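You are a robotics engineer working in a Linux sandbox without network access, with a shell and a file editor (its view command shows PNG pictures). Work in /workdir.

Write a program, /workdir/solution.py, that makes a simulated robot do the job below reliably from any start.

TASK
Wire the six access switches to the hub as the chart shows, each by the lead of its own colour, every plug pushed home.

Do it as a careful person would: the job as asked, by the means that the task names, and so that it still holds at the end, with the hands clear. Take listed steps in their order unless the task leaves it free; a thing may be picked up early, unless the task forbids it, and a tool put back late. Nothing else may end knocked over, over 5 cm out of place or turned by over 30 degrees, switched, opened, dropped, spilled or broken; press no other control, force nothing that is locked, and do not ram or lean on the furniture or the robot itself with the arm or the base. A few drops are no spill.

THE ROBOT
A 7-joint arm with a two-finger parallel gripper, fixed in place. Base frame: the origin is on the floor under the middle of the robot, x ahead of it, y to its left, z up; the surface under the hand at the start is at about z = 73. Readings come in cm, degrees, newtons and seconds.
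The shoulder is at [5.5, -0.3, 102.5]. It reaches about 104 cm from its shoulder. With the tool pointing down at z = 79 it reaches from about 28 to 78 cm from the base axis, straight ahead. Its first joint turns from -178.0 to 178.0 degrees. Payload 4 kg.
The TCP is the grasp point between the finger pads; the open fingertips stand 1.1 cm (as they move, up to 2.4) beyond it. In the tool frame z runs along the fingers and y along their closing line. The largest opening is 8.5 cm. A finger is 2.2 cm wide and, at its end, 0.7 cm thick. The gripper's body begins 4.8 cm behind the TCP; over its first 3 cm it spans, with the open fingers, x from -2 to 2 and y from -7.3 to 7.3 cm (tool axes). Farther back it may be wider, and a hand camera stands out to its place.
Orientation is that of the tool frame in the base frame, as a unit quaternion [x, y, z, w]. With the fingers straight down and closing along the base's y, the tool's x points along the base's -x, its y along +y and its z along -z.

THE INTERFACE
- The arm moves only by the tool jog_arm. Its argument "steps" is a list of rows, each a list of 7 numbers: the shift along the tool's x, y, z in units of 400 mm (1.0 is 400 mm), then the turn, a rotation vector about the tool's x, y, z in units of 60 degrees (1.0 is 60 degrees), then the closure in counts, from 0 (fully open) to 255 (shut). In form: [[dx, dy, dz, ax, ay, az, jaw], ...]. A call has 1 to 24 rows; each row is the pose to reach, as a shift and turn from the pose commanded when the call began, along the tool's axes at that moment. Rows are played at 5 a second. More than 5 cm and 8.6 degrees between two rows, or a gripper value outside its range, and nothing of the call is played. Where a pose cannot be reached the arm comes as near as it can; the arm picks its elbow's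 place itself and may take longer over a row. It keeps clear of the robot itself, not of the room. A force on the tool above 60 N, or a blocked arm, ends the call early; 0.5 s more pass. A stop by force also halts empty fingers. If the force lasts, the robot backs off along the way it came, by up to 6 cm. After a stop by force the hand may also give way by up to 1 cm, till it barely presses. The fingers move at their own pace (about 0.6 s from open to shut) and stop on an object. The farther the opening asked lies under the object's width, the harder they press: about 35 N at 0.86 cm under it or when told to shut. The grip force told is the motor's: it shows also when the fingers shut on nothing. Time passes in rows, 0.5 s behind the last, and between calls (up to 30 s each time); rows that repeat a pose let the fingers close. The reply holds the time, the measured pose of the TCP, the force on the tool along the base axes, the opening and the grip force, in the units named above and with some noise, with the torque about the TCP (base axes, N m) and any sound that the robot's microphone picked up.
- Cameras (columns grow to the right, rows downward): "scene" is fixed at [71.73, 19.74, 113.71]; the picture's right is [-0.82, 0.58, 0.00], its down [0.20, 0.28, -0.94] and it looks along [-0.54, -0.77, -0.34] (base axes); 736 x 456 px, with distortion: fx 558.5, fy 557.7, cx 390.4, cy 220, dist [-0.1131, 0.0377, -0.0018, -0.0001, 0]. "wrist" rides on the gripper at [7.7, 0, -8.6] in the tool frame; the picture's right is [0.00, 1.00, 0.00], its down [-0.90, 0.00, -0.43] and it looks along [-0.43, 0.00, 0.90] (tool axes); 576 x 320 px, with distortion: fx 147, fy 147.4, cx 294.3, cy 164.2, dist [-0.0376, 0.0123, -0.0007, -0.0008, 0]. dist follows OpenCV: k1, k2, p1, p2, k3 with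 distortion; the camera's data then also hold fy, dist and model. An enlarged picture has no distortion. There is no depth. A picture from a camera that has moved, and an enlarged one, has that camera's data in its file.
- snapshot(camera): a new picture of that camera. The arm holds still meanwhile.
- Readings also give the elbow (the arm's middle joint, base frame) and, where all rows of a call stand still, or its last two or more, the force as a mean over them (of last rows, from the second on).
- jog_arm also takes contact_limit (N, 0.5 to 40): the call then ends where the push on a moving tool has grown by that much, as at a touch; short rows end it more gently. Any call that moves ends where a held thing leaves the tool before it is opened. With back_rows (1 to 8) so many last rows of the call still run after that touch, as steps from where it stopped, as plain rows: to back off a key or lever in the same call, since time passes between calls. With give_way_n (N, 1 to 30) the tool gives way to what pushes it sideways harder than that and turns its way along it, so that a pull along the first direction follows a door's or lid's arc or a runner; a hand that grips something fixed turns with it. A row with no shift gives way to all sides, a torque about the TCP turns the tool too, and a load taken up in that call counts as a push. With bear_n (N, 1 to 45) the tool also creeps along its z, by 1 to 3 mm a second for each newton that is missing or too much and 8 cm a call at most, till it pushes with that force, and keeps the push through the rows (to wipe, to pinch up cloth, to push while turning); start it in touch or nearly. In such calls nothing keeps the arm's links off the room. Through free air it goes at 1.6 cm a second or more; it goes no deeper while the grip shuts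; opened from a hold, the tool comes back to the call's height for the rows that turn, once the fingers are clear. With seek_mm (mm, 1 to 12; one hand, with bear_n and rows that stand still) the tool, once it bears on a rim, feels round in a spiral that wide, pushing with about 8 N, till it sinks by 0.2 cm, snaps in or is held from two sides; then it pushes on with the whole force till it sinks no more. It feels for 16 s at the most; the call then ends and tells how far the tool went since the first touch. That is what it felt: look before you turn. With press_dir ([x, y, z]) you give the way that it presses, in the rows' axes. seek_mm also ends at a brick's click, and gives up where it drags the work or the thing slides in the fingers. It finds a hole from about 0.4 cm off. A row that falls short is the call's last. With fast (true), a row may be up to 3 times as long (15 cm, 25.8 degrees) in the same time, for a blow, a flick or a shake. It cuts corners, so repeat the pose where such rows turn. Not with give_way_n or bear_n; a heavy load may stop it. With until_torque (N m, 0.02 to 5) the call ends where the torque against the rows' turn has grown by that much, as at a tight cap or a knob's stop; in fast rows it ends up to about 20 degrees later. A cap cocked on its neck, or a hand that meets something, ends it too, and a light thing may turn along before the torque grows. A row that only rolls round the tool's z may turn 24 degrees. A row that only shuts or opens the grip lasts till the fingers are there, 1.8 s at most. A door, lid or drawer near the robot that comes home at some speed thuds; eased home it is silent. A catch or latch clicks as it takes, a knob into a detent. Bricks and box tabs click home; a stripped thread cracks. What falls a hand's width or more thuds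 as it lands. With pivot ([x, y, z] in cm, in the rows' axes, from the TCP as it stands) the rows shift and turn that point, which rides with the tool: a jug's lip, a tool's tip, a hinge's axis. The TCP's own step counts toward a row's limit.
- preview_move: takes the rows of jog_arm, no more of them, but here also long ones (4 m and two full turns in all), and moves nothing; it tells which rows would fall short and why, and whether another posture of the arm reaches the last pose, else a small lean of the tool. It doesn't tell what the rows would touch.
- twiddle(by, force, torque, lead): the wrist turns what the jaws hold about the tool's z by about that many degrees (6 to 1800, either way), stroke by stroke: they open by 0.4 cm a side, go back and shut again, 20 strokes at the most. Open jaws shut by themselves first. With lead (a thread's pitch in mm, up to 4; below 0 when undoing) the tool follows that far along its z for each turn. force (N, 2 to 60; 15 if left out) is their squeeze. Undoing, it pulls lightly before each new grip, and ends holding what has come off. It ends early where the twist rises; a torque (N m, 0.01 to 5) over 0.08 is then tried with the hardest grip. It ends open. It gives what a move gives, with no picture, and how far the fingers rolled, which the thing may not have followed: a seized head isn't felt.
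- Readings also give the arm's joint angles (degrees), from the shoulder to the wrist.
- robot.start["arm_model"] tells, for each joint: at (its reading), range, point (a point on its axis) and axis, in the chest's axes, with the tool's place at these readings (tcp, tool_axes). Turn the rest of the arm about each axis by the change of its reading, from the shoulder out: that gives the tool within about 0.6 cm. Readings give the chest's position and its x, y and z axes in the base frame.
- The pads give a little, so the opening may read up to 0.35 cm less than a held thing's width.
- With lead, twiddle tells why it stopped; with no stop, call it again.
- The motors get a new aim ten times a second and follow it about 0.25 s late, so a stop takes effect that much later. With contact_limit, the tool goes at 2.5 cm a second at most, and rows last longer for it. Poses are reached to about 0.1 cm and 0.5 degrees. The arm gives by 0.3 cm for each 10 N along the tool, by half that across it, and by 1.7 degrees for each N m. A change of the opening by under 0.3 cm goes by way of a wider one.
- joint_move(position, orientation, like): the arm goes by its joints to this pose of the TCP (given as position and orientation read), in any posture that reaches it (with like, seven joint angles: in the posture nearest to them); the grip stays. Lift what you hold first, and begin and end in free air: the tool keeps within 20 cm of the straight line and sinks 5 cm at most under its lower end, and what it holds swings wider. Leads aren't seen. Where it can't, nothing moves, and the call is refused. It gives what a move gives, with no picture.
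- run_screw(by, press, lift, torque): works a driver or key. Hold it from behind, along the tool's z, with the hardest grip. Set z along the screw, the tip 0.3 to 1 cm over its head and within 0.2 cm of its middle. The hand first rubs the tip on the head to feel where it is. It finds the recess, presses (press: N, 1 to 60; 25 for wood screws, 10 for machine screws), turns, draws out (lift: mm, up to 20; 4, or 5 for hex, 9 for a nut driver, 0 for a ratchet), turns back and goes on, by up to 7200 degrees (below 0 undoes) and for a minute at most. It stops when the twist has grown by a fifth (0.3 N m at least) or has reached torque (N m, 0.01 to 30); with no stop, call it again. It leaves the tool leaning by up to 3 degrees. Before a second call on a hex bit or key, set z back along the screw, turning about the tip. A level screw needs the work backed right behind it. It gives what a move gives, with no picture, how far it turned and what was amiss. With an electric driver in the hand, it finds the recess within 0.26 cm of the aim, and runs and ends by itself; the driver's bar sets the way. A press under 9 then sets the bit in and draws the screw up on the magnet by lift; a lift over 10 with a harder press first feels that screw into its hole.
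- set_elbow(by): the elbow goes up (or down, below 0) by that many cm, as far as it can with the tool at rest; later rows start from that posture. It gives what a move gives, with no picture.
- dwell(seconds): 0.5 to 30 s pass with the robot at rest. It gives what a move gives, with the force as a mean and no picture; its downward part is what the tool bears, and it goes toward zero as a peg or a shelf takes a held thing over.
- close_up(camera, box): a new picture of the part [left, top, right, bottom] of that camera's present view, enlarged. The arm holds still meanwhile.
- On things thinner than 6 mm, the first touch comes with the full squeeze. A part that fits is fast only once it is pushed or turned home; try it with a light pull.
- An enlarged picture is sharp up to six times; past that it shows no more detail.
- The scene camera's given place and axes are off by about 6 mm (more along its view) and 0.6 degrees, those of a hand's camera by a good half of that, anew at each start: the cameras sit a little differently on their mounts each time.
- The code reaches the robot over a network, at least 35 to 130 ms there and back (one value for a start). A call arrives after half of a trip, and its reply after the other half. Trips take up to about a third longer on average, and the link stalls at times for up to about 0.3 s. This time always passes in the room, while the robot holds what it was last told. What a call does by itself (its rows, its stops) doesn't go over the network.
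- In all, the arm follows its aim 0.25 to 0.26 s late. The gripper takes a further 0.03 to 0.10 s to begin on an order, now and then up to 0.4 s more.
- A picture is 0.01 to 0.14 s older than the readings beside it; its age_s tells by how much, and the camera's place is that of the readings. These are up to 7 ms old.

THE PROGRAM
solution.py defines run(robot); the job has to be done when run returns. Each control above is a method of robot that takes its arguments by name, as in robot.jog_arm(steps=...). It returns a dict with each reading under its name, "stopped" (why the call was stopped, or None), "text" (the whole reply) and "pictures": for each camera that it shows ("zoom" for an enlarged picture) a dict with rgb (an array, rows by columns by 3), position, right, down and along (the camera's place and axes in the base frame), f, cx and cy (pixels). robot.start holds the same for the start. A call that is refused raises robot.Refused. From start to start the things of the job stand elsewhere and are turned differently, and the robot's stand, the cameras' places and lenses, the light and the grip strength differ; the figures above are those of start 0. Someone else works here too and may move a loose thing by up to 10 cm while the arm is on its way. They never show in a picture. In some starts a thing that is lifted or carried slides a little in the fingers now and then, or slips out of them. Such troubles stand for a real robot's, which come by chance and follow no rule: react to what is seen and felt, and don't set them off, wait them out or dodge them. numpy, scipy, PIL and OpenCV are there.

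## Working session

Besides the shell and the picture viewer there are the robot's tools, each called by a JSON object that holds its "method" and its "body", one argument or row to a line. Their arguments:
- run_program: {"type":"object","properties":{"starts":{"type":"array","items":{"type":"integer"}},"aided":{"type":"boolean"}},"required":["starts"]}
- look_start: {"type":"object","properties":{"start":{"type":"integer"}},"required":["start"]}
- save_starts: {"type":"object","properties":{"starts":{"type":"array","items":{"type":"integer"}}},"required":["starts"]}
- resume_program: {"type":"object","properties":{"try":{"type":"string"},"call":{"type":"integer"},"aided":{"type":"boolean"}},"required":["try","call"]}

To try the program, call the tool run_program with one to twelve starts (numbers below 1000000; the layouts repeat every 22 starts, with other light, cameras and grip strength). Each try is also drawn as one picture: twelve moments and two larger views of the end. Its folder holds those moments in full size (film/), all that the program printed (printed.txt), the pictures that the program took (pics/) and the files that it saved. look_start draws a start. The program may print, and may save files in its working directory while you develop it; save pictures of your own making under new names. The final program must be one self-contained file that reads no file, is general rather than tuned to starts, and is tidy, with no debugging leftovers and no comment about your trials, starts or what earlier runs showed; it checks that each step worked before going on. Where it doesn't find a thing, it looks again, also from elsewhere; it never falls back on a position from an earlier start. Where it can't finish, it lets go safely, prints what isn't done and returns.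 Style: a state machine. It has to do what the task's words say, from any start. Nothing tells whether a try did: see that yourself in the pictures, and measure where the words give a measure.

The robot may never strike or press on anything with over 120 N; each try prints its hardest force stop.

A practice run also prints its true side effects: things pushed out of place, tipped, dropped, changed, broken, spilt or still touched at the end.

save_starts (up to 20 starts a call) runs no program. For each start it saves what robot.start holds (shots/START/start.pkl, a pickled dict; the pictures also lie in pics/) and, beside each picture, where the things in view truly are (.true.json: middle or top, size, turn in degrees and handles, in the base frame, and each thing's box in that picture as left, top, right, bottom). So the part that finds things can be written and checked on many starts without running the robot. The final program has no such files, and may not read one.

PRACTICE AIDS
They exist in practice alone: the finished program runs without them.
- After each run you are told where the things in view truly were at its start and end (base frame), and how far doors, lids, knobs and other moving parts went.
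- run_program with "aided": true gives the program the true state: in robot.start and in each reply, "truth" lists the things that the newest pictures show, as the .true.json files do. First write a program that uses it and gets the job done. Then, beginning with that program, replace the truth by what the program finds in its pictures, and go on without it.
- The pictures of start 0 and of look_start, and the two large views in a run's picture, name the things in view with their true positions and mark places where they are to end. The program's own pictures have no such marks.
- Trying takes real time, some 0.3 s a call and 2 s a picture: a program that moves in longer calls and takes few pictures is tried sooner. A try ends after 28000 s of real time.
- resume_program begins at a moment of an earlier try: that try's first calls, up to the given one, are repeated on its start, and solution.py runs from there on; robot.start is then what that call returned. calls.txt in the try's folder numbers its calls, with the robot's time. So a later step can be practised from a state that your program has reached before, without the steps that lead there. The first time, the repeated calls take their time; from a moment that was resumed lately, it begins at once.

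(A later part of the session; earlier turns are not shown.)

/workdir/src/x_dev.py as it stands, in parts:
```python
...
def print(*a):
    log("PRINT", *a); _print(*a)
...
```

{"method": "run_program", "body": {
  "starts": [40,46,22,23,29,32,35,153]
}}

```text
start 40: the program ran to its end; ended at 2550 s after 2002 calls; force stops 1, the hardest at 65 N; side effects: none; picture: runs/037_start40/film.png
truly, at the start (base frame, cm): red lead middle [51.0, -10.1, 73.3]; red plug middle [51.9, 13.2, 73.5], turned 161.0 degrees; red plug middle [50.4, -33.4, 73.5], turned 132.0 degrees; yellow lead middle [62.6, -24.9, 73.4]; yellow plug middle [60.6, -1.7, 73.5], turned 6.0 degrees; yellow plug middle [65.0, -47.8, 73.6], turned 178.0 degrees; green lead middle [43.1, -24.2, 73.3]; green plug middle [41.8, -0.9, 73.5], turned 16.0 degrees; green plug middle [44.4, -47.5, 73.5], turned 165.0 degrees; blue lead middle [57.0, -29.8, 73.3]; blue plug middle [52.4, -7.2, 73.5], turned 135.0 degrees; blue plug middle [59.4, -52.5, 73.5], turned -9.0 degrees; orange lead middle [47.5, -14.5, 73.3]; orange plug middle [47.8, 8.9, 73.5], turned 38.0 degrees; orange plug middle [47.2, -37.8, 73.5], turned 173.0 degrees; purple lead middle [58.5, -21.4, 73.4]
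truly, at the end (base frame, cm): red lead middle [37.5, -4.3, 78.1]; red plug middle [37.5, 9.0, 76.2], turned -18.0 degrees; red plug middle [35.0, -16.9, 76.8], turned -33.0 degrees; yellow lead middle [36.1, -9.3, 82.4]; yellow plug middle [35.0, -23.7, 76.8], turned -25.0 degrees; yellow plug middle [37.5, 1.5, 76.2], turned -99.0 degrees; green lead middle [36.0, -16.7, 78.7]; green plug middle [37.5, -6.0, 76.2], turned -179.0 degrees; green plug middle [35.0, -13.5, 76.8], turned 59.0 degrees; blue lead middle [31.5, -27.9, 86.4]; blue plug middle [35.0, -20.3, 76.8], turned 137.0 degrees; blue plug middle [37.5, -38.0, 76.2], turned 11.0 degrees; orange lead middle [30.5, -37.1, 85.6]; orange plug middle [35.0, -30.5, 76.8], turned 125.0 degrees; orange plug middle [37.5, -45.5, 76.2], turned 25.0 degrees; purple lead middle [32.3, -39.0, 85.5]
purple lead: there is no room for the fingers
red lead: a plug has come out
red lead: a plug has come out
red lead: the fingers missed the cable
red lead: something is in the fingers' way
red lead: something is in the fingers' way
red lead: something is in the fingers' way
red lead: something is in the fingers' way
red lead: something is in the fingers' way
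red lead: something is in the fingers' way
red lead: something is in the fingers' way
red lead: something is in the fingers' way
red lead: something is in the fingers' way
All six leads are plugged in.

start 46: the program ran to its end; ended at 2360 s after 1771 calls; force stops 0; side effects: none; picture: runs/037_start46/film.png
truly, at the start (base frame, cm): red lead middle [26.3, -53.9, 73.3]; red plug middle [43.1, -37.7, 73.5], turned 110.0 degrees; red plug middle [9.6, -70.3, 73.5], turned 119.0 degrees; yellow lead middle [27.8, -67.7, 73.3]; yellow plug middle [43.1, -50.1, 73.5], turned -40.0 degrees; yellow plug middle [12.8, -85.4, 73.5], turned 140.0 degrees; green lead middle [21.2, -48.5, 73.4]; green plug middle [35.4, -30.2, 73.5], turned -45.0 degrees; green plug middle [9.1, -68.4, 73.5], turned 147.0 degrees; blue lead middle [8.8, -63.2, 73.8]; blue plug middle [23.8, -71.6, 73.9], turned 11.0 degrees; blue plug middle [-7.6, -74.6, 73.5], turned -37.0 degrees; orange lead middle [22.8, -52.1, 73.3]; orange plug middle [39.9, -36.3, 73.5], turned 54.0 degrees; orange plug middle [5.6, -68.0, 73.5], turned 124.0 degrees; purple lead middle [28.2, -57.5, 73.3]
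truly, at the end (base frame, cm): red lead middle [24.3, -33.5, 86.6]; red plug middle [32.9, -27.2, 76.2], turned 149.0 degrees; red plug middle [12.8, -43.7, 76.8], turned 2.0 degrees; yellow lead middle [19.9, -38.3, 82.5]; yellow plug middle [8.0, -48.6, 76.8], turned 147.0 degrees; yellow plug middle [27.6, -32.5, 76.2], turned -150.0 degrees; green lead middle [14.4, -43.5, 79.0]; green plug middle [22.3, -37.8, 76.2], turned 142.0 degrees; green plug middle [15.2, -41.4, 76.8], turned -52.0 degrees; blue lead middle [8.3, -57.7, 75.8]; blue plug middle [10.4, -46.2, 76.8], turned -21.0 degrees; blue plug middle [-0.3, -60.4, 76.2], turned 61.0 degrees; orange lead middle [2.6, -55.6, 78.9]; orange plug middle [3.2, -53.4, 76.8], turned 61.0 degrees; orange plug middle [-5.6, -65.8, 76.2], turned -1.0 degrees; purple lead middle [-2.0, -59.5, 79.8]
blue lead: there is no room for the fingers
blue lead: there is no room for the fingers
green lead: something is in the fingers' way
green lead: something is in the fingers' way
red lead: a plug has come out
green lead: there is no room for the fingers
yellow lead: the plug is not where it was seen
All six leads are plugged in.

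start 22: the program ran to its end; ended at 1165 s after 940 calls; force stops 0; side effects: none; picture: runs/037_start22/film.png
truly, at the start (base frame, cm): red lead middle [34.8, -52.7, 73.3]; red plug middle [51.7, -36.5, 73.5], turned 94.0 degrees; red plug middle [18.0, -68.9, 73.5], turned 115.0 degrees; yellow lead middle [37.9, -63.2, 73.3]; yellow plug middle [53.5, -45.8, 73.5], turned -42.0 degrees; yellow plug middle [22.1, -80.4, 73.5], turned 135.0 degrees; green lead middle [25.3, -55.2, 73.3]; green plug middle [42.0, -39.2, 73.5], turned -53.0 degrees; green plug middle [11.2, -73.7, 73.5], turned 102.0 degrees; blue lead middle [16.4, -61.4, 73.4]; blue plug middle [35.7, -48.6, 73.5], turned -66.0 degrees; blue plug middle [-1.0, -76.9, 73.5], turned 133.0 degrees; orange lead middle [28.6, -44.9, 73.3]; orange plug middle [45.0, -28.3, 73.5], turned 58.0 degrees; orange plug middle [12.3, -61.7, 73.5], turned 126.0 degrees; purple lead middle [41.9, -56.9, 73.3]
truly, at the end (base frame, cm): red lead middle [29.6, -29.3, 85.2]; red plug middle [43.5, -23.7, 76.2], turned 108.0 degrees; red plug middle [23.4, -40.2, 76.8], turned 38.0 degrees; yellow lead middle [27.1, -39.3, 79.2]; yellow plug middle [38.2, -29.0, 76.2], turned 112.0 degrees; yellow plug middle [18.6, -45.1, 76.8], turned 39.0 degrees; green lead middle [23.6, -39.4, 80.0]; green plug middle [32.9, -34.3, 76.2], turned 164.0 degrees; green plug middle [25.8, -37.8, 76.8], turned -1.0 degrees; blue lead middle [11.2, -46.0, 85.7]; blue plug middle [21.0, -42.6, 76.8], turned 130.0 degrees; blue plug middle [10.3, -56.9, 76.2], turned -2.0 degrees; orange lead middle [12.2, -55.3, 78.1]; orange plug middle [13.8, -49.8, 76.8], turned 66.0 degrees; orange plug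 middle [5.0, -62.2, 76.2], turned 2.0 degrees; purple lead middle [9.0, -55.5, 81.7]
All six leads are plugged in.
The plug in hub socket 3 is not seen to be home.

start 23: the program ran to its end; ended at 1029 s after 834 calls; force stops 0; side effects: none; picture: runs/037_start23/film.png
truly, at the start (base frame, cm): red lead middle [37.6, -53.5, 73.3]; red plug middle [54.5, -38.0, 73.5], turned -43.0 degrees; red plug middle [16.9, -61.9, 73.6], turned 100.0 degrees; yellow lead middle [45.5, -62.2, 73.3]; yellow plug middle [63.1, -46.8, 73.5], turned -48.0 degrees; yellow plug middle [27.9, -77.5, 73.5], turned 130.0 degrees; green lead middle [27.2, -55.2, 73.3]; green plug middle [44.5, -39.5, 73.5], turned -31.0 degrees; green plug middle [9.8, -70.8, 73.5], turned 118.0 degrees; blue lead middle [26.8, -67.9, 73.4]; blue plug middle [45.5, -53.9, 73.5], turned -54.0 degrees; blue plug middle [8.1, -82.0, 73.5], turned 129.0 degrees; orange lead middle [34.2, -52.6, 73.3]; orange plug middle [50.6, -36.0, 73.5], turned 116.0 degrees; orange plug middle [17.9, -69.3, 73.5], turned 123.0 degrees; purple lead middle [34.1, -63.1, 73.3]
truly, at the end (base frame, cm): red lead middle [33.5, -33.2, 85.4]; red plug middle [47.0, -27.2, 76.2], turned 97.0 degrees; red plug middle [27.0, -43.8, 76.8], turned 92.0 degrees; yellow lead middle [29.2, -38.9, 86.5]; yellow plug middle [41.7, -32.5, 76.2], turned 109.0 degrees; yellow plug middle [22.1, -48.6, 76.8], turned 28.0 degrees; green lead middle [28.3, -37.8, 86.8]; green plug middle [36.4, -37.8, 76.2], turned -177.0 degrees; green plug middle [29.4, -41.4, 76.7], turned 1.0 degrees; blue lead middle [15.8, -49.1, 86.0]; blue plug middle [24.6, -46.2, 76.8], turned 90.0 degrees; blue plug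 middle [13.8, -60.4, 76.2], turned -23.0 degrees; orange lead middle [9.3, -54.9, 85.7]; orange plug middle [17.3, -53.4, 76.8], turned 92.0 degrees; orange plug middle [8.5, -65.8, 76.2], turned 12.0 degrees; purple lead middle [8.1, -58.3, 85.3]
All six leads are plugged in.

start 29: the program ran to its end; ended at 1188 s after 916 calls; force stops 0; side effects: none; picture: runs/037_start29/film.png
truly, at the start (base frame, cm): red lead middle [36.5, -49.4, 73.4]; red plug middle [51.3, -31.6, 73.5], turned 140.0 degrees; red plug middle [25.0, -69.5, 73.5], turned -23.0 degrees; yellow lead middle [48.3, -63.1, 73.3]; yellow plug middle [65.4, -47.2, 73.5], turned -47.0 degrees; yellow plug middle [31.2, -78.9, 73.5], turned 132.0 degrees; green lead middle [25.6, -60.1, 73.3]; green plug middle [40.3, -42.0, 73.5], turned -39.0 degrees; green plug middle [10.7, -78.2, 73.5], turned 140.0 degrees; blue lead middle [31.3, -64.2, 73.3]; blue plug middle [47.0, -46.9, 73.5], turned 61.0 degrees; blue plug middle [15.7, -81.5, 73.5], turned -31.0 degrees; orange lead middle [32.9, -56.7, 73.3]; orange plug middle [49.4, -40.3, 73.5], turned 132.0 degrees; orange plug middle [16.4, -73.0, 73.5], turned 138.0 degrees; purple lead middle [38.0, -60.9, 73.3]
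truly, at the end (base frame, cm): red lead middle [32.6, -32.1, 83.8]; red plug middle [47.0, -27.2, 76.2], turned 62.0 degrees; red plug middle [26.9, -43.7, 76.8], turned 85.0 degrees; yellow lead middle [28.2, -39.0, 84.3]; yellow plug middle [41.7, -32.5, 76.2], turned 86.0 degrees; yellow plug middle [22.2, -48.6, 76.8], turned 43.0 degrees; green lead middle [27.2, -44.2, 79.6]; green plug middle [36.4, -37.8, 76.2], turned -176.0 degrees; green plug middle [29.4, -41.4, 76.8], turned -34.0 degrees; blue lead middle [14.6, -47.8, 82.8]; blue plug middle [24.6, -46.1, 76.8], turned 57.0 degrees; blue plug middle [13.8, -60.4, 76.2], turned 12.0 degrees; orange lead middle [14.3, -55.4, 80.8]; orange plug middle [17.3, -53.4, 76.8], turned 56.0 degrees; orange plug middle [8.5, -65.8, 76.2], turned 16.0 degrees; purple lead middle [11.5, -60.0, 79.0]
All six leads are plugged in.

start 32: the program ran to its end; ended at 1206 s after 984 calls; force stops 0; side effects: none; picture: runs/037_start32/film.png
truly, at the start (base frame, cm): red lead middle [40.2, -45.0, 73.3]; red plug middle [56.4, -28.2, 73.5], turned 85.0 degrees; red plug middle [24.0, -61.8, 73.5], turned 118.0 degrees; yellow lead middle [48.0, -52.5, 73.3]; yellow plug middle [66.0, -37.5, 73.5], turned -50.0 degrees; yellow plug middle [30.0, -67.3, 73.5], turned 129.0 degrees; green lead middle [30.5, -43.2, 73.3]; green plug middle [47.3, -26.9, 73.5], turned -20.0 degrees; green plug middle [13.7, -59.4, 73.5], turned 90.0 degrees; blue lead middle [31.6, -54.5, 73.4]; blue plug middle [38.8, -33.0, 73.6], turned -19.0 degrees; blue plug middle [17.4, -72.5, 73.5], turned 134.0 degrees; orange lead middle [32.8, -46.6, 73.3]; orange plug middle [48.8, -29.6, 73.5], turned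 128.0 degrees; orange plug middle [16.7, -63.6, 73.5], turned 121.0 degrees; purple lead middle [40.9, -50.6, 73.3]
truly, at the end (base frame, cm): red lead middle [34.3, -26.9, 86.4]; red plug middle [47.0, -20.2, 76.2], turned 108.0 degrees; red plug middle [26.9, -36.7, 76.8], turned 44.0 degrees; yellow lead middle [29.8, -33.0, 86.9]; yellow plug middle [41.7, -25.5, 76.2], turned 117.0 degrees; yellow plug middle [22.2, -41.5, 76.8], turned 77.0 degrees; green lead middle [29.0, -36.2, 78.7]; green plug middle [36.4, -30.8, 76.2], turned 167.0 degrees; green plug middle [29.4, -34.3, 76.8], turned -19.0 degrees; blue lead middle [16.2, -41.9, 86.0]; blue plug middle [24.6, -39.1, 76.8], turned 70.0 degrees; blue plug middle [13.8, -53.4, 76.2], turned -15.0 degrees; orange lead middle [9.7, -47.6, 85.8]; orange plug middle [17.3, -46.3, 76.8], turned 64.0 degrees; orange plug middle [8.5, -58.7, 76.2], turned -3.0 degrees; purple lead middle [12.6, -52.0, 82.5]
All six leads are plugged in.

start 35: the program ran to its end; ended at 1172 s after 976 calls; force stops 0; side effects: none; picture: runs/037_start35/film.png
truly, at the start (base frame, cm): red lead middle [52.0, -46.8, 73.5]; red plug middle [57.1, -30.3, 73.5], turned 140.0 degrees; red plug middle [60.8, -44.5, 73.5], turned 158.0 degrees; yellow lead middle [41.2, -66.6, 73.3]; yellow plug middle [56.5, -49.0, 73.5], turned -40.0 degrees; yellow plug middle [25.9, -84.2, 73.5], turned 139.0 degrees; green lead middle [29.6, -53.8, 73.3]; green plug middle [46.1, -37.3, 73.5], turned -48.0 degrees; green plug middle [14.1, -71.2, 73.5], turned 142.0 degrees; blue lead middle [29.2, -64.4, 73.3]; blue plug middle [45.9, -48.1, 73.6], turned -35.0 degrees; blue plug middle [12.1, -80.3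, 73.5], turned 121.0 degrees; orange lead middle [38.9, -52.0, 73.4]; orange plug middle [51.8, -33.1, 73.5], turned 129.0 degrees; orange plug middle [33.4, -73.9, 73.6], turned -51.0 degrees; purple lead middle [38.5, -61.7, 73.3]
truly, at the end (base frame, cm): red lead middle [33.3, -32.6, 85.2]; red plug middle [47.0, -27.2, 76.2], turned 61.0 degrees; red plug middle [26.9, -43.8, 76.8], turned 68.0 degrees; yellow lead middle [30.7, -42.4, 80.1]; yellow plug middle [41.7, -32.5, 76.2], turned 75.0 degrees; yellow plug middle [22.2, -48.6, 76.8], turned 68.0 degrees; green lead middle [27.2, -43.3, 79.7]; green plug middle [36.4, -37.8, 76.2], turned -177.0 degrees; green plug middle [29.4, -41.4, 76.8], turned -18.0 degrees; blue lead middle [15.2, -48.6, 85.2]; blue plug middle [24.5, -46.1, 76.8], turned 62.0 degrees; blue plug middle [13.8, -60.5, 76.2], turned 12.0 degrees; orange lead middle [8.5, -54.8, 84.9]; orange plug middle [17.4, -53.4, 76.8], turned 92.0 degrees; orange plug middle [8.5, -65.8, 76.2], turned 20.0 degrees; purple lead middle [7.9, -58.0, 84.8]
All six leads are plugged in.
The plug in hub socket 2 is not seen to be home.

start 153: the program ran to its end; ended at 997 s after 803 calls; force stops 0; side effects: none; picture: runs/037_start153/film.png
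truly, at the start (base frame, cm): red lead middle [38.8, -43.1, 73.3]; red plug middle [56.6, -28.0, 73.5], turned 66.0 degrees; red plug middle [20.9, -58.1, 73.5], turned 115.0 degrees; yellow lead middle [39.6, -56.3, 73.3]; yellow plug middle [55.9, -39.6, 73.5], turned -44.0 degrees; yellow plug middle [23.2, -72.9, 73.5], turned 135.0 degrees; green lead middle [24.2, -48.4, 73.5]; green plug middle [39.1, -30.6, 73.5], turned 133.0 degrees; green plug middle [11.0, -67.7, 73.5], turned -37.0 degrees; blue lead middle [27.1, -38.9, 73.3]; blue plug middle [43.8, -22.6, 73.5], turned 62.0 degrees; blue plug middle [10.3, -55.1, 73.5], turned -35.0 degrees; orange lead middle [29.2, -43.3, 73.3]; orange plug middle [45.3, -27.1, 73.5], turned 149.0 degrees; orange plug middle [12.0, -58.8, 73.5], turned 137.0 degrees; purple lead middle [35.7, -52.7, 73.3]
truly, at the end (base frame, cm): red lead middle [30.6, -23.3, 86.3]; red plug middle [43.5, -16.6, 76.2], turned 119.0 degrees; red plug middle [23.4, -33.1, 76.8], turned 20.0 degrees; yellow lead middle [25.8, -28.9, 86.6]; yellow plug middle [38.2, -21.9, 76.2], turned 137.0 degrees; yellow plug middle [18.6, -38.0, 76.8], turned 11.0 degrees; green lead middle [24.8, -34.7, 79.4]; green plug middle [32.9, -27.2, 76.2], turned 153.0 degrees; green plug middle [25.9, -30.8, 76.8], turned -5.0 degrees; blue lead middle [12.3, -38.5, 86.0]; blue plug middle [21.0, -35.6, 76.8], turned 77.0 degrees; blue plug middle [10.3, -49.8, 76.2], turned -21.0 degrees; orange lead middle [8.7, -44.0, 80.4]; orange plug middle [13.8, -42.8, 76.8], turned 52.0 degrees; orange plug middle [5.0, -55.2, 76.2], turned -7.0 degrees; purple lead middle [8.6, -48.4, 80.9]
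All six leads are plugged in.
```

```bash
cd /workdir; cat lc.sh; grep -E "^chart \[|^chosen|PRINT|straightened|SNAG|TRAVEL|EXCEPTION|^survey" runs/037_start40/log.txt | cut -c1-170
```

```text
#!/bin/bash
# lc.sh RUN [width]: compact log, one line a survey
grep -E "^(survey|chosen|PRINT|TRAVEL|lay|berth|push|pinched|shallow|released|inspect|seat|unplug|SNAG|EXC|REFUSED|home|calib)" /workdir/runs/$1/log.txt | awk '/^survey/{printf "\n%s: ", $2; next} {printf "%s | ", $0}' | sed -E 's/berth lean/BL/g; s/cost ([0-9.]*) \[[^]]*\]//g; s/\[[ 0-9.e-]*\] \[[ 0-9.e-]*\] //g; s/array//g; s/stopped in row/row/g; s/the force on the tool changed by as much as was asked; the commanded pose now lies on the row.s line, as far along as the tool got/LIMIT/g; s/released \[[^]]*\] None/rel/g; s/heard: //g; s/(\.[0-9]{2})[0-9]{4,}/\1/g; s/chosen //g; s/ +/ /g' | cut -c1-${2:-300}; echo
chart [64.92058642776585, -21.203151802822354, 73.97787767358966, -94.09038242362199]
survey 1
chosen PICK orange [13.7 12.2  2.4] to 7 cost 0.07 tilt 50
survey 2
chosen PICK orange [-11.8   9.6   2.8] to None cost 0.0 tilt 0
survey 3
chosen PICK orange [-8.1 11.3  2.4] to 5 cost 0.07 tilt 50
survey 4
chosen PICK red [-33.3  16.7   2.4] to 6 cost 0.07 tilt 50
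survey 5
chosen PICK red [ 2.4 13.9  2.4] to 1 cost 0.07 tilt 50
survey 6
chosen PICK purple [20.1 21.1  2.4] to 11 cost 0.07 tilt 50
survey 7
chosen PICK purple [-2.1 16.1  2.4] to 4 cost 2.12 tilt 50
PRINT purple lead: there is no room for the fingers
survey 8
chosen PINCH purple [ 0.6 15.4  2.6] to None cost 0.21 tilt 25
survey 9
chosen PICK purple [-0.8 14.4  2.4] to 4 cost 0.07 tilt 50
survey 10
chosen PICK blue [28.5 24.7  2.4] to 10 cost 0.07 tilt 50
survey 11
chosen PICK blue [-13.4  18.2   2.4] to 2 cost 0.07 tilt 50
survey 12
chosen PICK green [-18.9   7.1   2.4] to 9 cost 0.1 tilt 50
SNAGGED [0. 0. 0.] [-16.332   8.068  17.147] [-2.1  2.3 -3.3] stopped in row 6: the force on the tool changed by as much as was asked; the commanded pose now lies on the 
SNAGGED [3.847 0.083 4.604] [-16.332  11.808  13.477] [-2.9  1.4 -0.9] stopped in row 4: the force on the tool changed by as much as was asked; the commanded pose now lie
SNAGGED [-6. -0.  3.] [-16.002   2.278  19.837] [-0.4 -0.3 -3.7] stopped in row 10: the force on the tool changed by as much as was asked; the commanded pose now lies on 
SNAGGED [ 0. -6.  2.] [-10.172   8.068  16.347] [-2.8  1.2 -2.7] stopped in row 8: the force on the tool changed by as much as was asked; the commanded pose now lies on t
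SNAGGED [-0.  6.  2.] [-22.072   8.348  17.627] [-2.1 -3.5 -2.8] stopped in row 9: the force on the tool changed by as much as was asked; the commanded pose now lies on t
survey 13
PRINT red lead: a plug has come out
survey 14
PRINT red lead: a plug has come out
survey 15
chosen PINCH red [-15.5  -9.9   3.4] to None cost 0.45 tilt 25
PRINT red lead: the fingers missed the cable
survey 16
chosen PINCH red [-15.3 -10.7   3.3] to None cost 3.29 tilt 25
survey 17
chosen PINCH red [-13.4   6.2   3.5] to None cost 1.87 tilt 25
survey 18
chosen PICK green [21.3 10.   2.5] to 0 cost 0.59 tilt 44
survey 19
chosen PICK red [-33.   13.    2.4] to 6 cost 0.07 tilt 50
survey 20
chosen PICK red [-6.  11.6  2.4] to 1 cost 0.07 tilt 50
PRINT red lead: something is in the fingers' way
survey 21
chosen PICK red [-6.1 11.5  2.4] to 1 cost 0.07 tilt 50
PRINT red lead: something is in the fingers' way
survey 22
chosen PICK red [-6.1 11.5  2.4] to 1 cost 0.07 tilt 50
PRINT red lead: something is in the fingers' way
survey 23
chosen PINCH red [-6.1 10.1  2.6] to None cost 0.36 tilt 25
PRINT red lead: something is in the fingers' way
survey 24
chosen PINCH red [-9.4 10.   2.6] to None cost 1.04 tilt 25
PRINT red lead: something is in the fingers' way
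survey 25
chosen PICK red [-6.3 11.7  2.4] to 1 cost 0.07 tilt 50
PRINT red lead: something is in the fingers' way
survey 26
chosen PINCH red [-13.8   8.4   2.6] to None cost 2.11 tilt 25
survey 27
chosen PICK red [-8.4 12.   2.5] to 1 cost 0.83 tilt 44
PRINT red lead: something is in the fingers' way
survey 28
chosen PICK red [-8.4 12.   2.5] to 1 cost 0.83 tilt 44
PRINT red lead: something is in the fingers' way
survey 29
chosen PICK red [-8.3 12.   2.5] to 1 cost 0.82 tilt 44
PRINT red lead: something is in the fingers' way
survey 30
chosen PINCH red [-12.3  11.6   2.6] to None cost 1.13 tilt 25
survey 31
chosen PICK red [-9.  11.8  2.4] to 1 cost 0.07 tilt 50
survey 32
chosen FREE yellow [ 3.7 26.3  2.6] to None cost 3.6 tilt 12
chart [64.82986461127167, -21.976840094271974, 73.96236016722612, -93.37823369370577]
survey 33
chosen FREE yellow [23.3 25.1  2.6] to None cost 1.39 tilt 12
chart [61.78718335797325, -21.930138279901758, 73.97737440719877, -88.14831821821458]
survey 34
straightened False [ 0.1 -0.6  0.6]
chart [64.3699348695434, -21.55916807497313, 73.9363001307521, -93.9947451528418]
survey 35
chosen FREE yellow [23.4 25.5  2.6] to None cost 1.81 tilt 24
chart [61.16302021697235, -21.41553473753287, 73.98453077889772, -87.01772024640377]
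survey 36
straightened False [-0.2  0.6  0. ]
chart [64.3502568604131, -21.044980538778198, 73.94219847658185, -94.41104574559037]
survey 37
chosen PICK yellow [30.1 25.3  2.4] to 8 cost 0.07 tilt 50
survey 38
chosen PINCH yellow [-13.9   4.4   4.7] to None cost 2.53 tilt 25
survey 39
chosen PICK yellow [-15.3  15.7   2.4] to 3 cost 1.87 tilt 50
survey 40
PRINT All six leads are plugged in.
```

View /workdir/runs/037_start40/film.png

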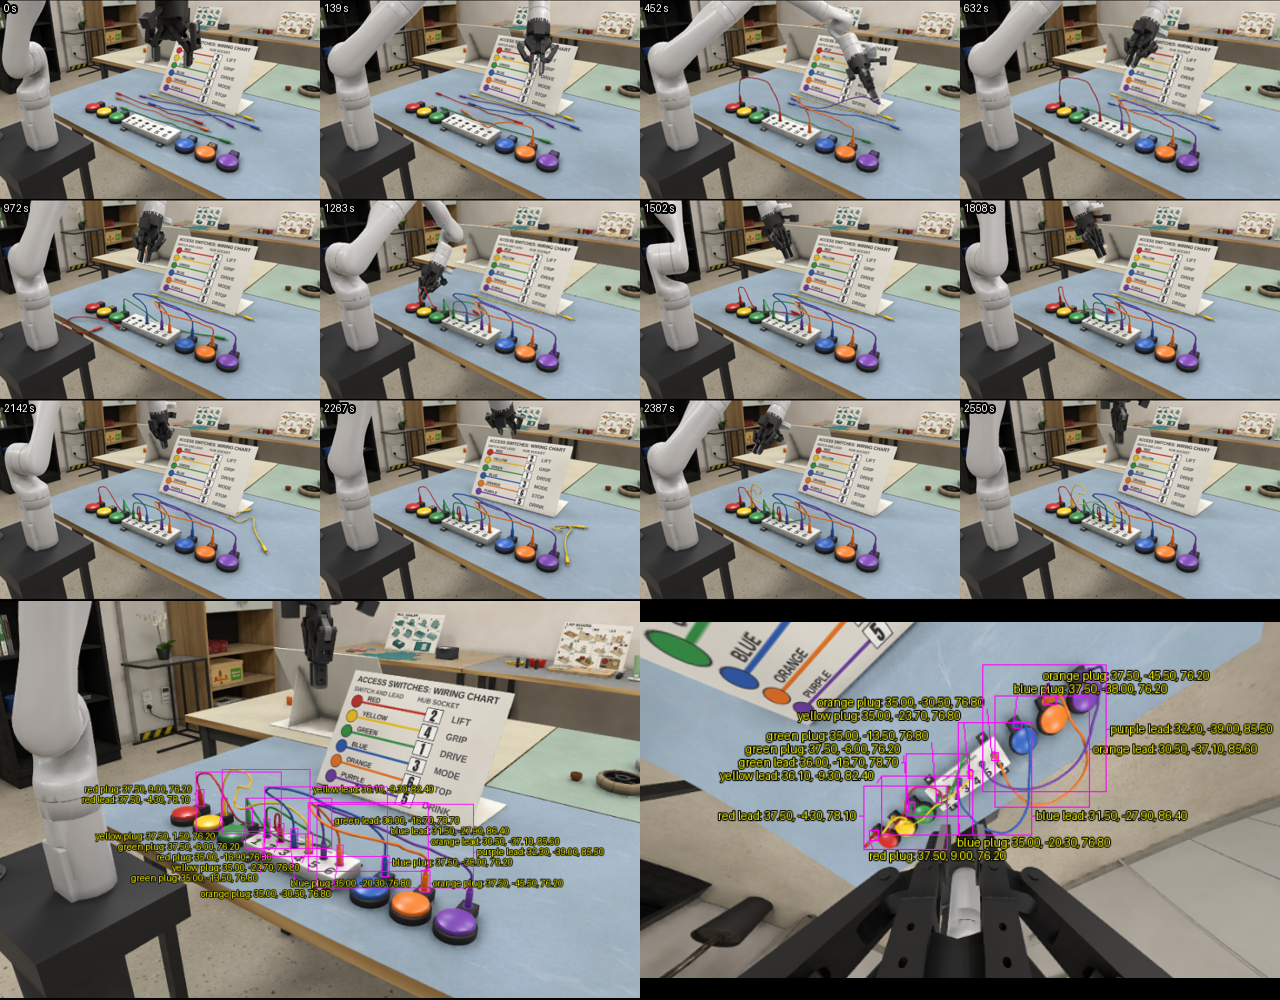

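```bash
cd /workdir && awk '/^survey 12$/,/^survey 14$/' runs/037_start40/log.txt | grep -v "^  " | cut -c1-260; ls runs/037_start40 | grep -E "^f1[1-4]"; grep -n -i "force" runs/037_start40/calls.txt | head
```

```text
survey 12
STATE CHOOSE t=786.2 real=1344
chosen PICK green [-18.9   7.1   2.4] to 9 cost 0.1 tilt 50
STATE PICK t=786.2 real=1344
look 8 2 [-58.  66. -48.  83.   1.  71. 118.]
refit [ 0.   -0.   -0.05] z 0.5 pitch -2.2 yaw 0.2 fit 0.92
regrasp (0.09, 2.5, 50)
down [0.02 0.07 0.06] w 2.44 2.5 [-0.9  0.   0.8] True
hold tip [-0.09 -0.1  -0.07] tilt [-0.2  0. ] fit 0.92 w 1.07
STATE CARRY t=805.9 real=1381
berth lean 0 tilt 40 cost 0.14 [-7. 53. -0. 82.  4. 85.  4.]
STATE INSERT t=817.7 real=1414
hold tip [ 0.06 -0.02  0.07] tilt [-0.  -0.5] fit 0.82 w 1.07
dab 0 0 0.8 [-0.05 -0.03] [-0.05 -0.19  2.04]
push 0.1 [-0.03 -0.03] [-0.34 -0.15  8.81] heard: snap
push -0.03 [-0.04 -0.03] [-1.11  0.01 19.43] heard: snap
STATE RELEASE t=829.6 real=1446
released [-0.4 -0.2 -0.4] None gap -0.019999999999999976
SNAGGED [0. 0. 0.] [-16.332   8.068  17.147] [-2.1  2.3 -3.3] stopped in row 6: the force on the tool changed by as much as was asked; the commanded pose now lies on the row's line, as far along as the tool got
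SNAGGED [3.847 0.083 4.604] [-16.332  11.808  13.477] [-2.9  1.4 -0.9] stopped in row 4: the force on the tool changed by as much as was asked; the commanded pose now lies on the row's line, as far along as the tool got
SNAGGED [-6. -0.  3.] [-16.002   2.278  19.837] [-0.4 -0.3 -3.7] stopped in row 10: the force on the tool changed by as much as was asked; the commanded pose now lies on the row's line, as far along as the tool got
SNAGGED [ 0. -6.  2.] [-10.172   8.068  16.347] [-2.8  1.2 -2.7] stopped in row 8: the force on the tool changed by as much as was asked; the commanded pose now lies on the row's line, as far along as the tool got
SNAGGED [-0.  6.  2.] [-22.072   8.348  17.627] [-2.1 -3.5 -2.8] stopped in row 9: the force on the tool changed by as much as was asked; the commanded pose now lies on the row's line, as far along as the tool got
STATE SURVEY t=870.9 real=1551
chart match 767 772 786
STOPPED t=876.0 real=1564 {'position': [33.45129708823015, -5.012290917751385, 101.76721065447823], 'orientation': [0.9925461515478927, 1.3618583022124669e-05, 0.1218693433936758, -1.672151736491329e-06], 'like': [-14.08906431024559, -11.624284830750753, -0.0,
POSTURE [-14.   8.  -2. 116.  -2.  58.  14.] [-14. -12.  -0. 124.  -4.  54.  16.]
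survey 13
STATE CHOOSE t=887.9 real=1603
STATE INSPECT t=887.9 real=1603
inspect 0 35 {}
inspect -30 35 {}
inspect 30 35 {}
inspect -60 35 {}
STATE SEAT t=903.9 real=1637
seat 6 0.0
PRINT red lead: a plug has come out
STATE RELEASE t=912.6 real=1655
released [ 0.7 -0.9  0. ] None gap 1.1600000000000001
STATE SURVEY t=924.6 real=1680
chart match 766 772 775
survey 14
f11_released.png
f12_released.png
f12_snagged-3.png
f12_snagged-4.png
f12_snagged0.png
f12_snagged8.png
f12_snagged9.png
f13_released.png
f14_released.png
```

```bash
cd /workdir && cat src/b_arm.py; cat mont.py
```

```text
# ---------------------------------------------------------------- the arm

@dataclass
class Pose:
    """A place of the TCP and the tool's axes there."""
    place: np.ndarray
    axes: np.ndarray

    @classmethod
    def holding(cls, point, target, yaw, tilt):
        """The pose of this yaw and tilt that has a point of the tool frame at `target`."""
        axes = tool_axes(yaw, tilt)
        return cls(target - axes @ point, axes)

    @property
    def yaw(self):
        return heading([-self.axes[1, 1], self.axes[0, 1]])

    @property
    def tilt(self):
        return angle_between(self.axes[:, 2], -UP)

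    def shifted(self, by):
        return Pose(self.place + by, self.axes)

    def backed(self, by):
        return self.shifted(-by * self.axes[:, 2])

    def turn_to(self, other):
        return Rotation.from_matrix(self.axes.T @ other.axes).as_rotvec(degrees=True)

    def is_near(self, other, distance, angle):
        return np.linalg.norm(other.place - self.place) <= distance and np.linalg.norm(self.turn_to(other)) <= angle

    def path_to(self, other, step):
        """Poses on the straight way to another, at most `step` cm and 8 degrees apart; this one is left out."""
        shift, spin = other.place - self.place, self.turn_to(other)
        count = int(max(np.linalg.norm(shift) / step, np.linalg.norm(spin) / 8)) + 1
        return [Pose(self.place + share * shift, self.axes @ Rotation.from_rotvec(np.radians(share * spin)).as_matrix())
                for share in np.arange(1, count + 1) / count]

    def to_base(self, points):
        return self.place + np.asarray(points) @ self.axes.T

    def to_tool(self, points):
        return (np.asarray(points) - self.place) @ self.axes


def ball_joint(first, bend, last):
    """The turn made by three joints in a row, as in the shoulder and the wrist."""
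    return turn(UP, first) @ turn(LEFT, bend) @ turn(UP, last)


def ball_joint_angles(turns):
    """For each of several turns both sets of angles that make it: bent one way, and bent the other."""
    angles = np.degrees([np.arctan2(turns[:, 1, 2], turns[:, 0, 2]), np.arccos(np.clip(turns[:, 2, 2], -1, 1)),
                         np.arctan2(turns[:, 2, 1], -turns[:, 2, 0])]).T
    return np.array([angles, wrap(angles * [1, -1, 1] + [180, 0, 180])])


def triangle_angle(a, b, opposite):
    return np.degrees(np.arccos(np.clip((a * a + b * b - opposite * opposite) / (2 * a * b), -1, 1)))


class Arm:
    """Moves the hand and takes the hand camera's pictures."""

    def __init__(self, robot):
        self.robot = robot
        self.mount = np.zeros(6)
        self.heard, self.stopped = "", False
        self.shoulder = np.array(robot.start["chest position"]) + [robot.start["arm_model"]["point"][0][0], 0, 0]
        self.note(robot.start)
        self.jaw = self.counts(self.width)
        self.wide = View(robot.start["pictures"]["wrist"])
        self.softness = softness(self.wide.rgb)
        log("softness", self.softness)
        self.lens_place = self.pose.to_tool(self.wide.told_place)
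        self.lens_axes = self.wide.told_axes @ self.pose.axes

    def note(self, reply):
        self.pose = Pose(np.array(reply["position"], float), Rotation.from_quat(reply["orientation"]).as_matrix())
        self.joints = np.array(reply["joint angles"], float)
        self.width = reply["grip_width"]
        self.force = np.array(reply.get("mean force", reply["contact_force"]), float)
        self.heard += " ".join(line for line in reply["text"].splitlines() if line.startswith("heard"))
        self.reply = reply  # dev

    def call(self, control, **arguments):
        """Runs one of the robot's moves; False if it was refused or stopped."""
        try:
            reply = control(**arguments)
        except self.robot.Refused as refusal:
            log("REFUSED", refusal)
            return False
        self.note(reply)
        if reply["stopped"] and "contact_limit" not in arguments: log("STOPPED", clock(self), {k: v for k, v in arguments.items() if k != "steps"}, reply["stopped"], self.pose.place, self.force)  # dev
        self.stopped = bool(reply["stopped"])
        return not self.stopped

    # ------------------------------------------------------------ postures

    def hand_at(self, joints):
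        upper = ball_joint(joints[0], joints[1], -joints[2])
        fore = upper @ turn(LEFT, joints[3])
        hand = fore @ ball_joint(-joints[4], joints[5], 180 - joints[6])
        return Pose(self.shoulder + UPPER_ARM * upper[:, 2] + FOREARM * fore[:, 2] + HAND_LENGTH * hand[:, 2], hand)

    def postures(self, pose):
        """Joint angles for a pose: one row for each bend of the wrist and each swing of the elbow."""
        span = pose.backed(HAND_LENGTH).place - self.shoulder
        length = np.linalg.norm(span)
        elbow = 180 - triangle_angle(UPPER_ARM, FOREARM, length)
        lift = angle_between(span, UP) - triangle_angle(UPPER_ARM, length, FOREARM)
        upper = turn(span / length, ELBOW_SWINGS) @ ball_joint(heading(span), lift, 0)
        shoulder = ball_joint_angles(upper)[int(lift < 0)] * [1, 1, -1]
        wrists = ball_joint_angles((upper @ turn(LEFT, elbow)).transpose(0, 2, 1) @ pose.axes)
        return np.vstack([np.column_stack([shoulder, np.full(len(wrist), elbow), wrap([0, 0, 180] + wrist * [-1, 1, -1])])
                          for wrist in wrists])

    def strains(self, poses):
        """For each posture, how near it comes to a limit or to a straight joint: 0 at ease, 1 and more out of reach."""
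        joints = np.abs(np.unwrap([self.postures(pose) for pose in poses], period=360, axis=0))
        limits = 1 - ((JOINT_LIMITS - joints) / JOINT_MARGINS).min(2)
        return np.max([limits, (60 - joints[..., 3]) / 38, (30 - joints[..., 5]) / 30], (0, 1)).clip(min=0)

    def strain(self, *poses):
        return self.strains(poses).min()

    def within_reach(self, pose):
        """This pose, moved on the level to or from the shoulder as little as it takes to reach it at ease."""
        inward = level(heading(self.shoulder - pose.place))
        poses = [pose.shifted(by * inward) for by in sorted(range(-8, 17, 2), key=abs)]
        return min(poses, key=lambda pose: max(self.strain(pose), 0.85))

    def best_posture(self, *poses):
        """The posture for the first pose that serves them all and is near the present one, and its cost."""
        joints, strains = self.postures(poses[0]), self.strains(poses)
        costs = 2 * strains ** 2 + 10 * (strains >= 1) + np.tile(ELBOW_SWINGS / 90, 2) ** 2 + 0.9 * (joints[:, 5] < 0) \
            + np.linalg.norm(joints - self.joints, axis=1) / 250
        return joints[costs.argmin()], costs.min()

    # ------------------------------------------------------------ moves

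    @staticmethod
    def counts(width):
        return float(np.clip(255 * (1 - width / 8.5), 0, 255))

    def jog(self, poses, **options):
        rows = [[*(self.pose.to_tool(pose.place) / 40).tolist(), *(self.pose.turn_to(pose) / 60).tolist(), self.jaw]
                for pose in poses]
        return self.call(self.robot.jog_arm, steps=rows, **options)

    def go(self, *route, step=4.0, limit=None):
        """Goes in straight lines; True if the hand got to the end.  With `limit` it stops at a push of that many N."""
        path = [pose for a, b in zip((self.pose, *route), route) for pose in a.path_to(b, step)]
        options = {} if limit is None else {"contact_limit": limit}
        return all(self.jog(path[k:k + 20], **options) and self.pose.is_near(path[k:k + 20][-1], 1.2, 4)
                   for k in range(0, len(path), 20))

    def swing(self, pose, joints):
        """Goes by the joints to a pose, in the posture nearest to the given one; True if the hand got there."""
        self.call(self.robot.joint_move, position=pose.place.tolist(),
                  orientation=Rotation.from_matrix(pose.axes).as_quat().tolist(), like=joints.tolist())
        if np.abs(self.joints - joints).max() > 12: log("POSTURE", self.joints.round(), joints.round())  # dev
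        return self.pose.is_near(pose, 1.2, 4)

    def press(self, force, rows):
        """Creeps straight down, for the time of so many rows, till the hand bears on something with this force."""
        self.jog([self.pose] * rows, bear_n=force, press_dir=(-self.pose.axes[2]).tolist())

    def grip(self, width):
        self.jaw = self.counts(width)
        self.jog([self.pose] * 2)

    # ------------------------------------------------------------ pictures

    def aimed_at(self, target, yaw, tilt, distance):
        """The pose from which the camera sees `target` that far off, a little above its axis and the fingers."""
        sight = unit(self.lens_axes[2] - 0.21 * self.lens_axes[1])
        return Pose.holding(self.lens_place + distance * sight, target, yaw, tilt)

    def snapshot(self):
        return View(sharpened(self.robot.snapshot(camera="wrist")["pictures"]["wrist"], self.softness), self.mount)

    def wide_view(self):
        """The hand camera's present field of view, with no new picture."""
        self.wide.told_place = self.pose.to_base(self.lens_place)
        self.wide.told_axes = self.lens_axes @ self.pose.axes.T
        self.wide.correct(self.mount)
        return self.wide

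    def close_up(self, points):
        """An enlarged picture that holds these points."""
        return View(sharpened(zoom_on(self.robot, "wrist", self.wide_view(), points), self.softness), self.mount)

    def mosaic(self, points, zoom=2.4):
        """Enlarged pictures that cover these points, joined into one."""
        wide = self.wide_view()
        pixels = np.clip(wide.project(points), 0, wide.size)
        low, high = pixels.min(0), pixels.max(0)
        counts = np.maximum(np.ceil((high - low) * zoom / wide.size - 0.15), 1).astype(int)
        step = (high - low) / counts
        tiles = [enlarge(self.robot, "wrist", wide.size, low + step * cell - 3, low + step * cell + step + 3)
                 for cell in np.ndindex(*counts)]
        tiles = [sharpened(tile, self.softness) for tile in tiles]
        focal = zoom * wide.focal[0]
        corners = np.array([(np.array([[0, 0], wide.size]) - [t["cx"], t["cy"]]) * focal / t["f"] for t in tiles])
        centre = -corners[:, 0].min(0)
        width, height = (corners[:, 1].max(0) + centre).astype(int)
        rgb = np.zeros((height, width, 3), np.uint8)
        for tile in sorted(tiles, key=lambda t: t["f"]):
            gain = focal / tile["f"]
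            warp = np.array([[gain, 0, centre[0] - gain * tile["cx"]], [0, gain, centre[1] - gain * tile["cy"]]])
            cv2.warpAffine(tile["rgb"], warp, (width, height), rgb, cv2.INTER_LINEAR, cv2.BORDER_TRANSPARENT)
        return View({**tiles[-1], "rgb": rgb, "f": focal, "cx": centre[0], "cy": centre[1]}, self.mount)


def enlarge(robot, camera, size, low, high):
    half = size / 2 * np.clip(np.max((high - low) / size), 1 / 6, 1)
    middle = np.clip((low + high) / 2, half, size - half)
    box = [int(round(edge)) for edge in (*(middle - half), *(middle + half))]
    return robot.close_up(camera=camera, box=box)["pictures"]["zoom"]


def zoom_on(robot, camera, wide, points):
    pixels = np.clip(wide.project(points), 0, wide.size)
    return enlarge(robot, camera, wide.size, pixels.min(0), pixels.max(0))


def box_around(points, margin):
    """Points that span the given ones and a margin on the level."""
    return np.concatenate([np.atleast_2d(points) + margin * level(yaw) for yaw in range(0, 360, 45)])
import cv2,numpy as np,pickle,sys
d=sys.argv[1]+'/'; cols=int(sys.argv[2]); ims=[]
for n in sys.argv[3:]:
    if n.endswith('.png'): im=cv2.imread(d+n)
    else:
        P=pickle.load(open(d+n+'.pkl','rb'))['pictures']; im=list(P.values())[0]['rgb'][:,:,::-1]
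    im=cv2.resize(im,(int(im.shape[1]*320/im.shape[0]),320),interpolation=cv2.INTER_AREA)[:,:576]; o=np.zeros((320,576,3),np.uint8); o[:,:im.shape[1]]=im
    cv2.putText(o,n,(4,14),0,.5,(0,255,255),1); ims.append(o)
while len(ims)%cols: ims.append(ims[0]*0)
cv2.imwrite('v/a.png',np.vstack([np.hstack(ims[i:i+cols]) for i in range(0,len(ims),cols)]))
```

```bash
cd /workdir && python3 mont.py runs/037_start40 3 f11_released.png f12_released.png f12_snagged0.png f12_snagged9.png f12_snagged-3.png f12_snagged-4.png f12_snagged8.png f13_released.png f14_released.png; grep STOPPED runs/037_start40/log.txt | cut -c300-900
```

```text
54.285028561949815, 16.11922025390561]} the force on the tool passed its limit at 65 N (the readings are from after the stop); the commanded pose is now the measured one [35.94 -5.09 95.56] [ 1.4  0.5 -0.9]
```

View /workdir/v/a.png

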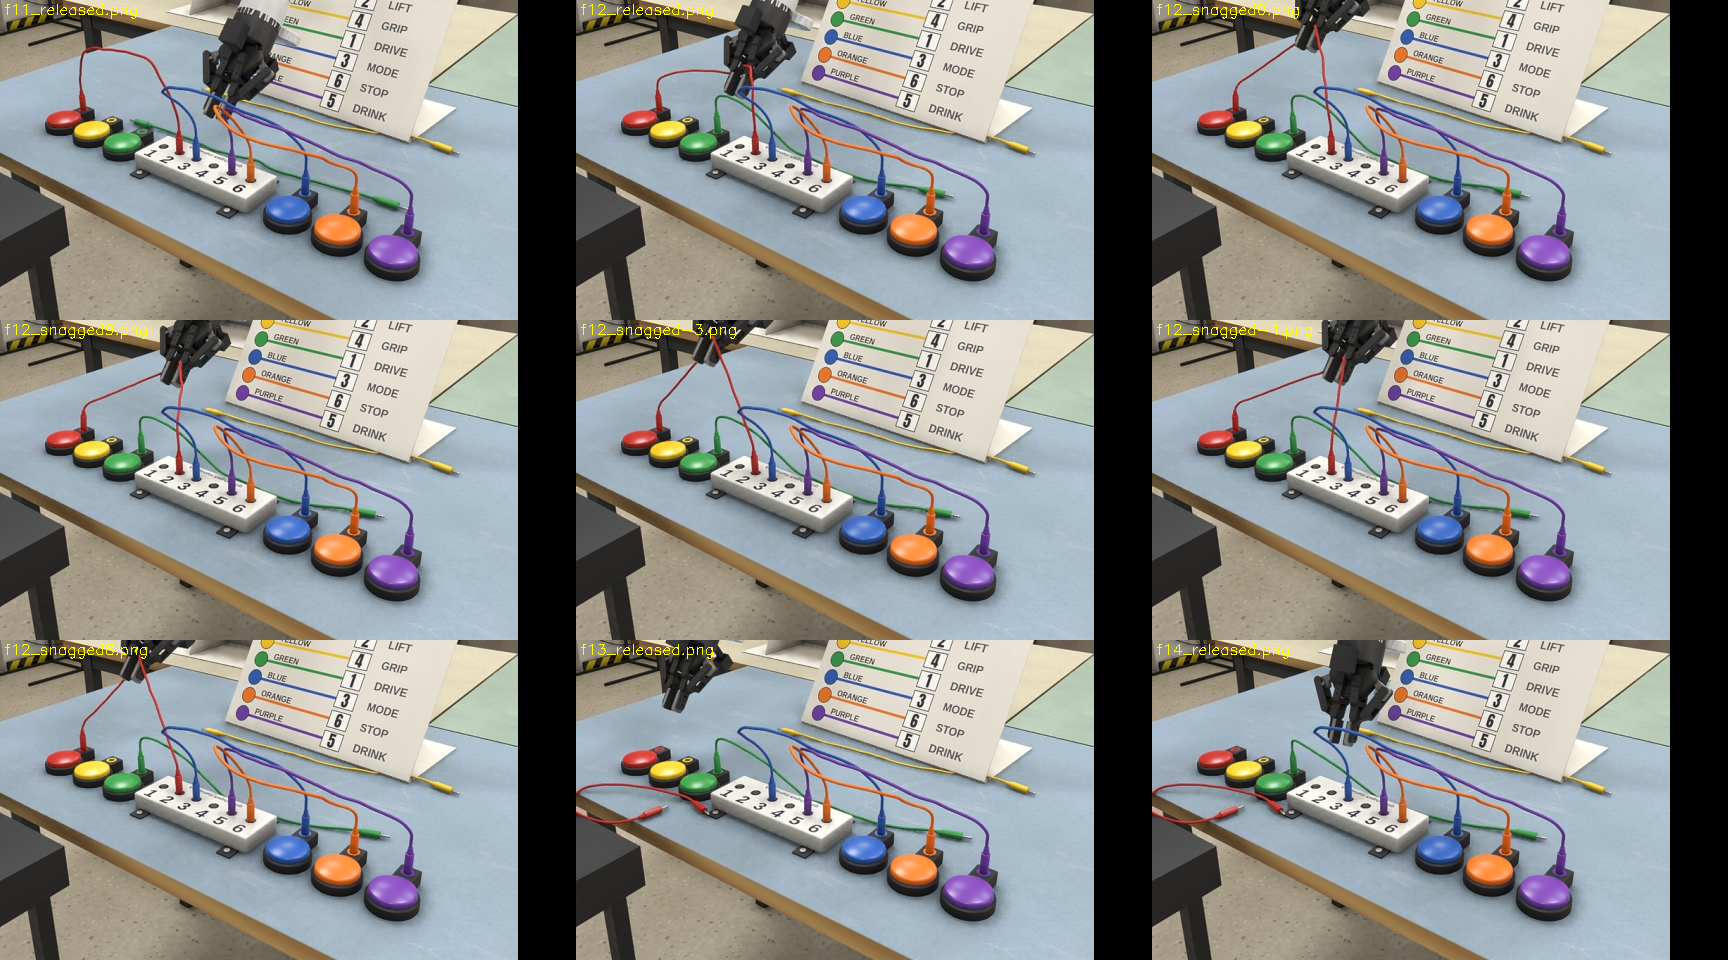

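```bash
cd /workdir && python3 -c "
import cv2,numpy as np
d='runs/037_start40/'
ims=[]
for n in ['f12_released','f12_snagged9','f12_snagged-4','f12_snagged0']:
    im=cv2.imread(d+n+'.png'); print(im.shape)
    ims.append(cv2.resize(im[0:200,120:380],None,fx=3,fy=3,interpolation=cv2.INTER_CUBIC))
cv2.imwrite('v/a.png',np.vstack([np.hstack(ims[:2]),np.hstack(ims[2:])]))
"; grep -n "RELEASE_WIDTH" src/a_core.py; ls runs/037_start40/pics | wc -l; ls runs/037_start40/pics | head; head -5 runs/037_start40/calls.txt; awk '$2>=825 && $2<=880' runs/037_start40/calls.txt | head -5
```

```text
(454, 736, 3)
(454, 736, 3)
(454, 736, 3)
(454, 736, 3)
43:RELEASE_WIDTH = 1.8
1668
000_scene.json
000_scene.png
000_wrist.json
000_wrist.png
008_wrist.json
008_wrist.png
010_zoom.json
010_zoom.png
011_zoom.json
011_zoom.png
1 2.7 s joint_move
2 5.2 s joint_move
3 7.7 s joint_move
4 10.2 s joint_move
5 12.6 s joint_move
661 825.2 s jog_arm
662 827.4 s jog_arm
663 829.6 s jog_arm
664 831.2 s jog_arm
665 832.2 s jog_arm
```

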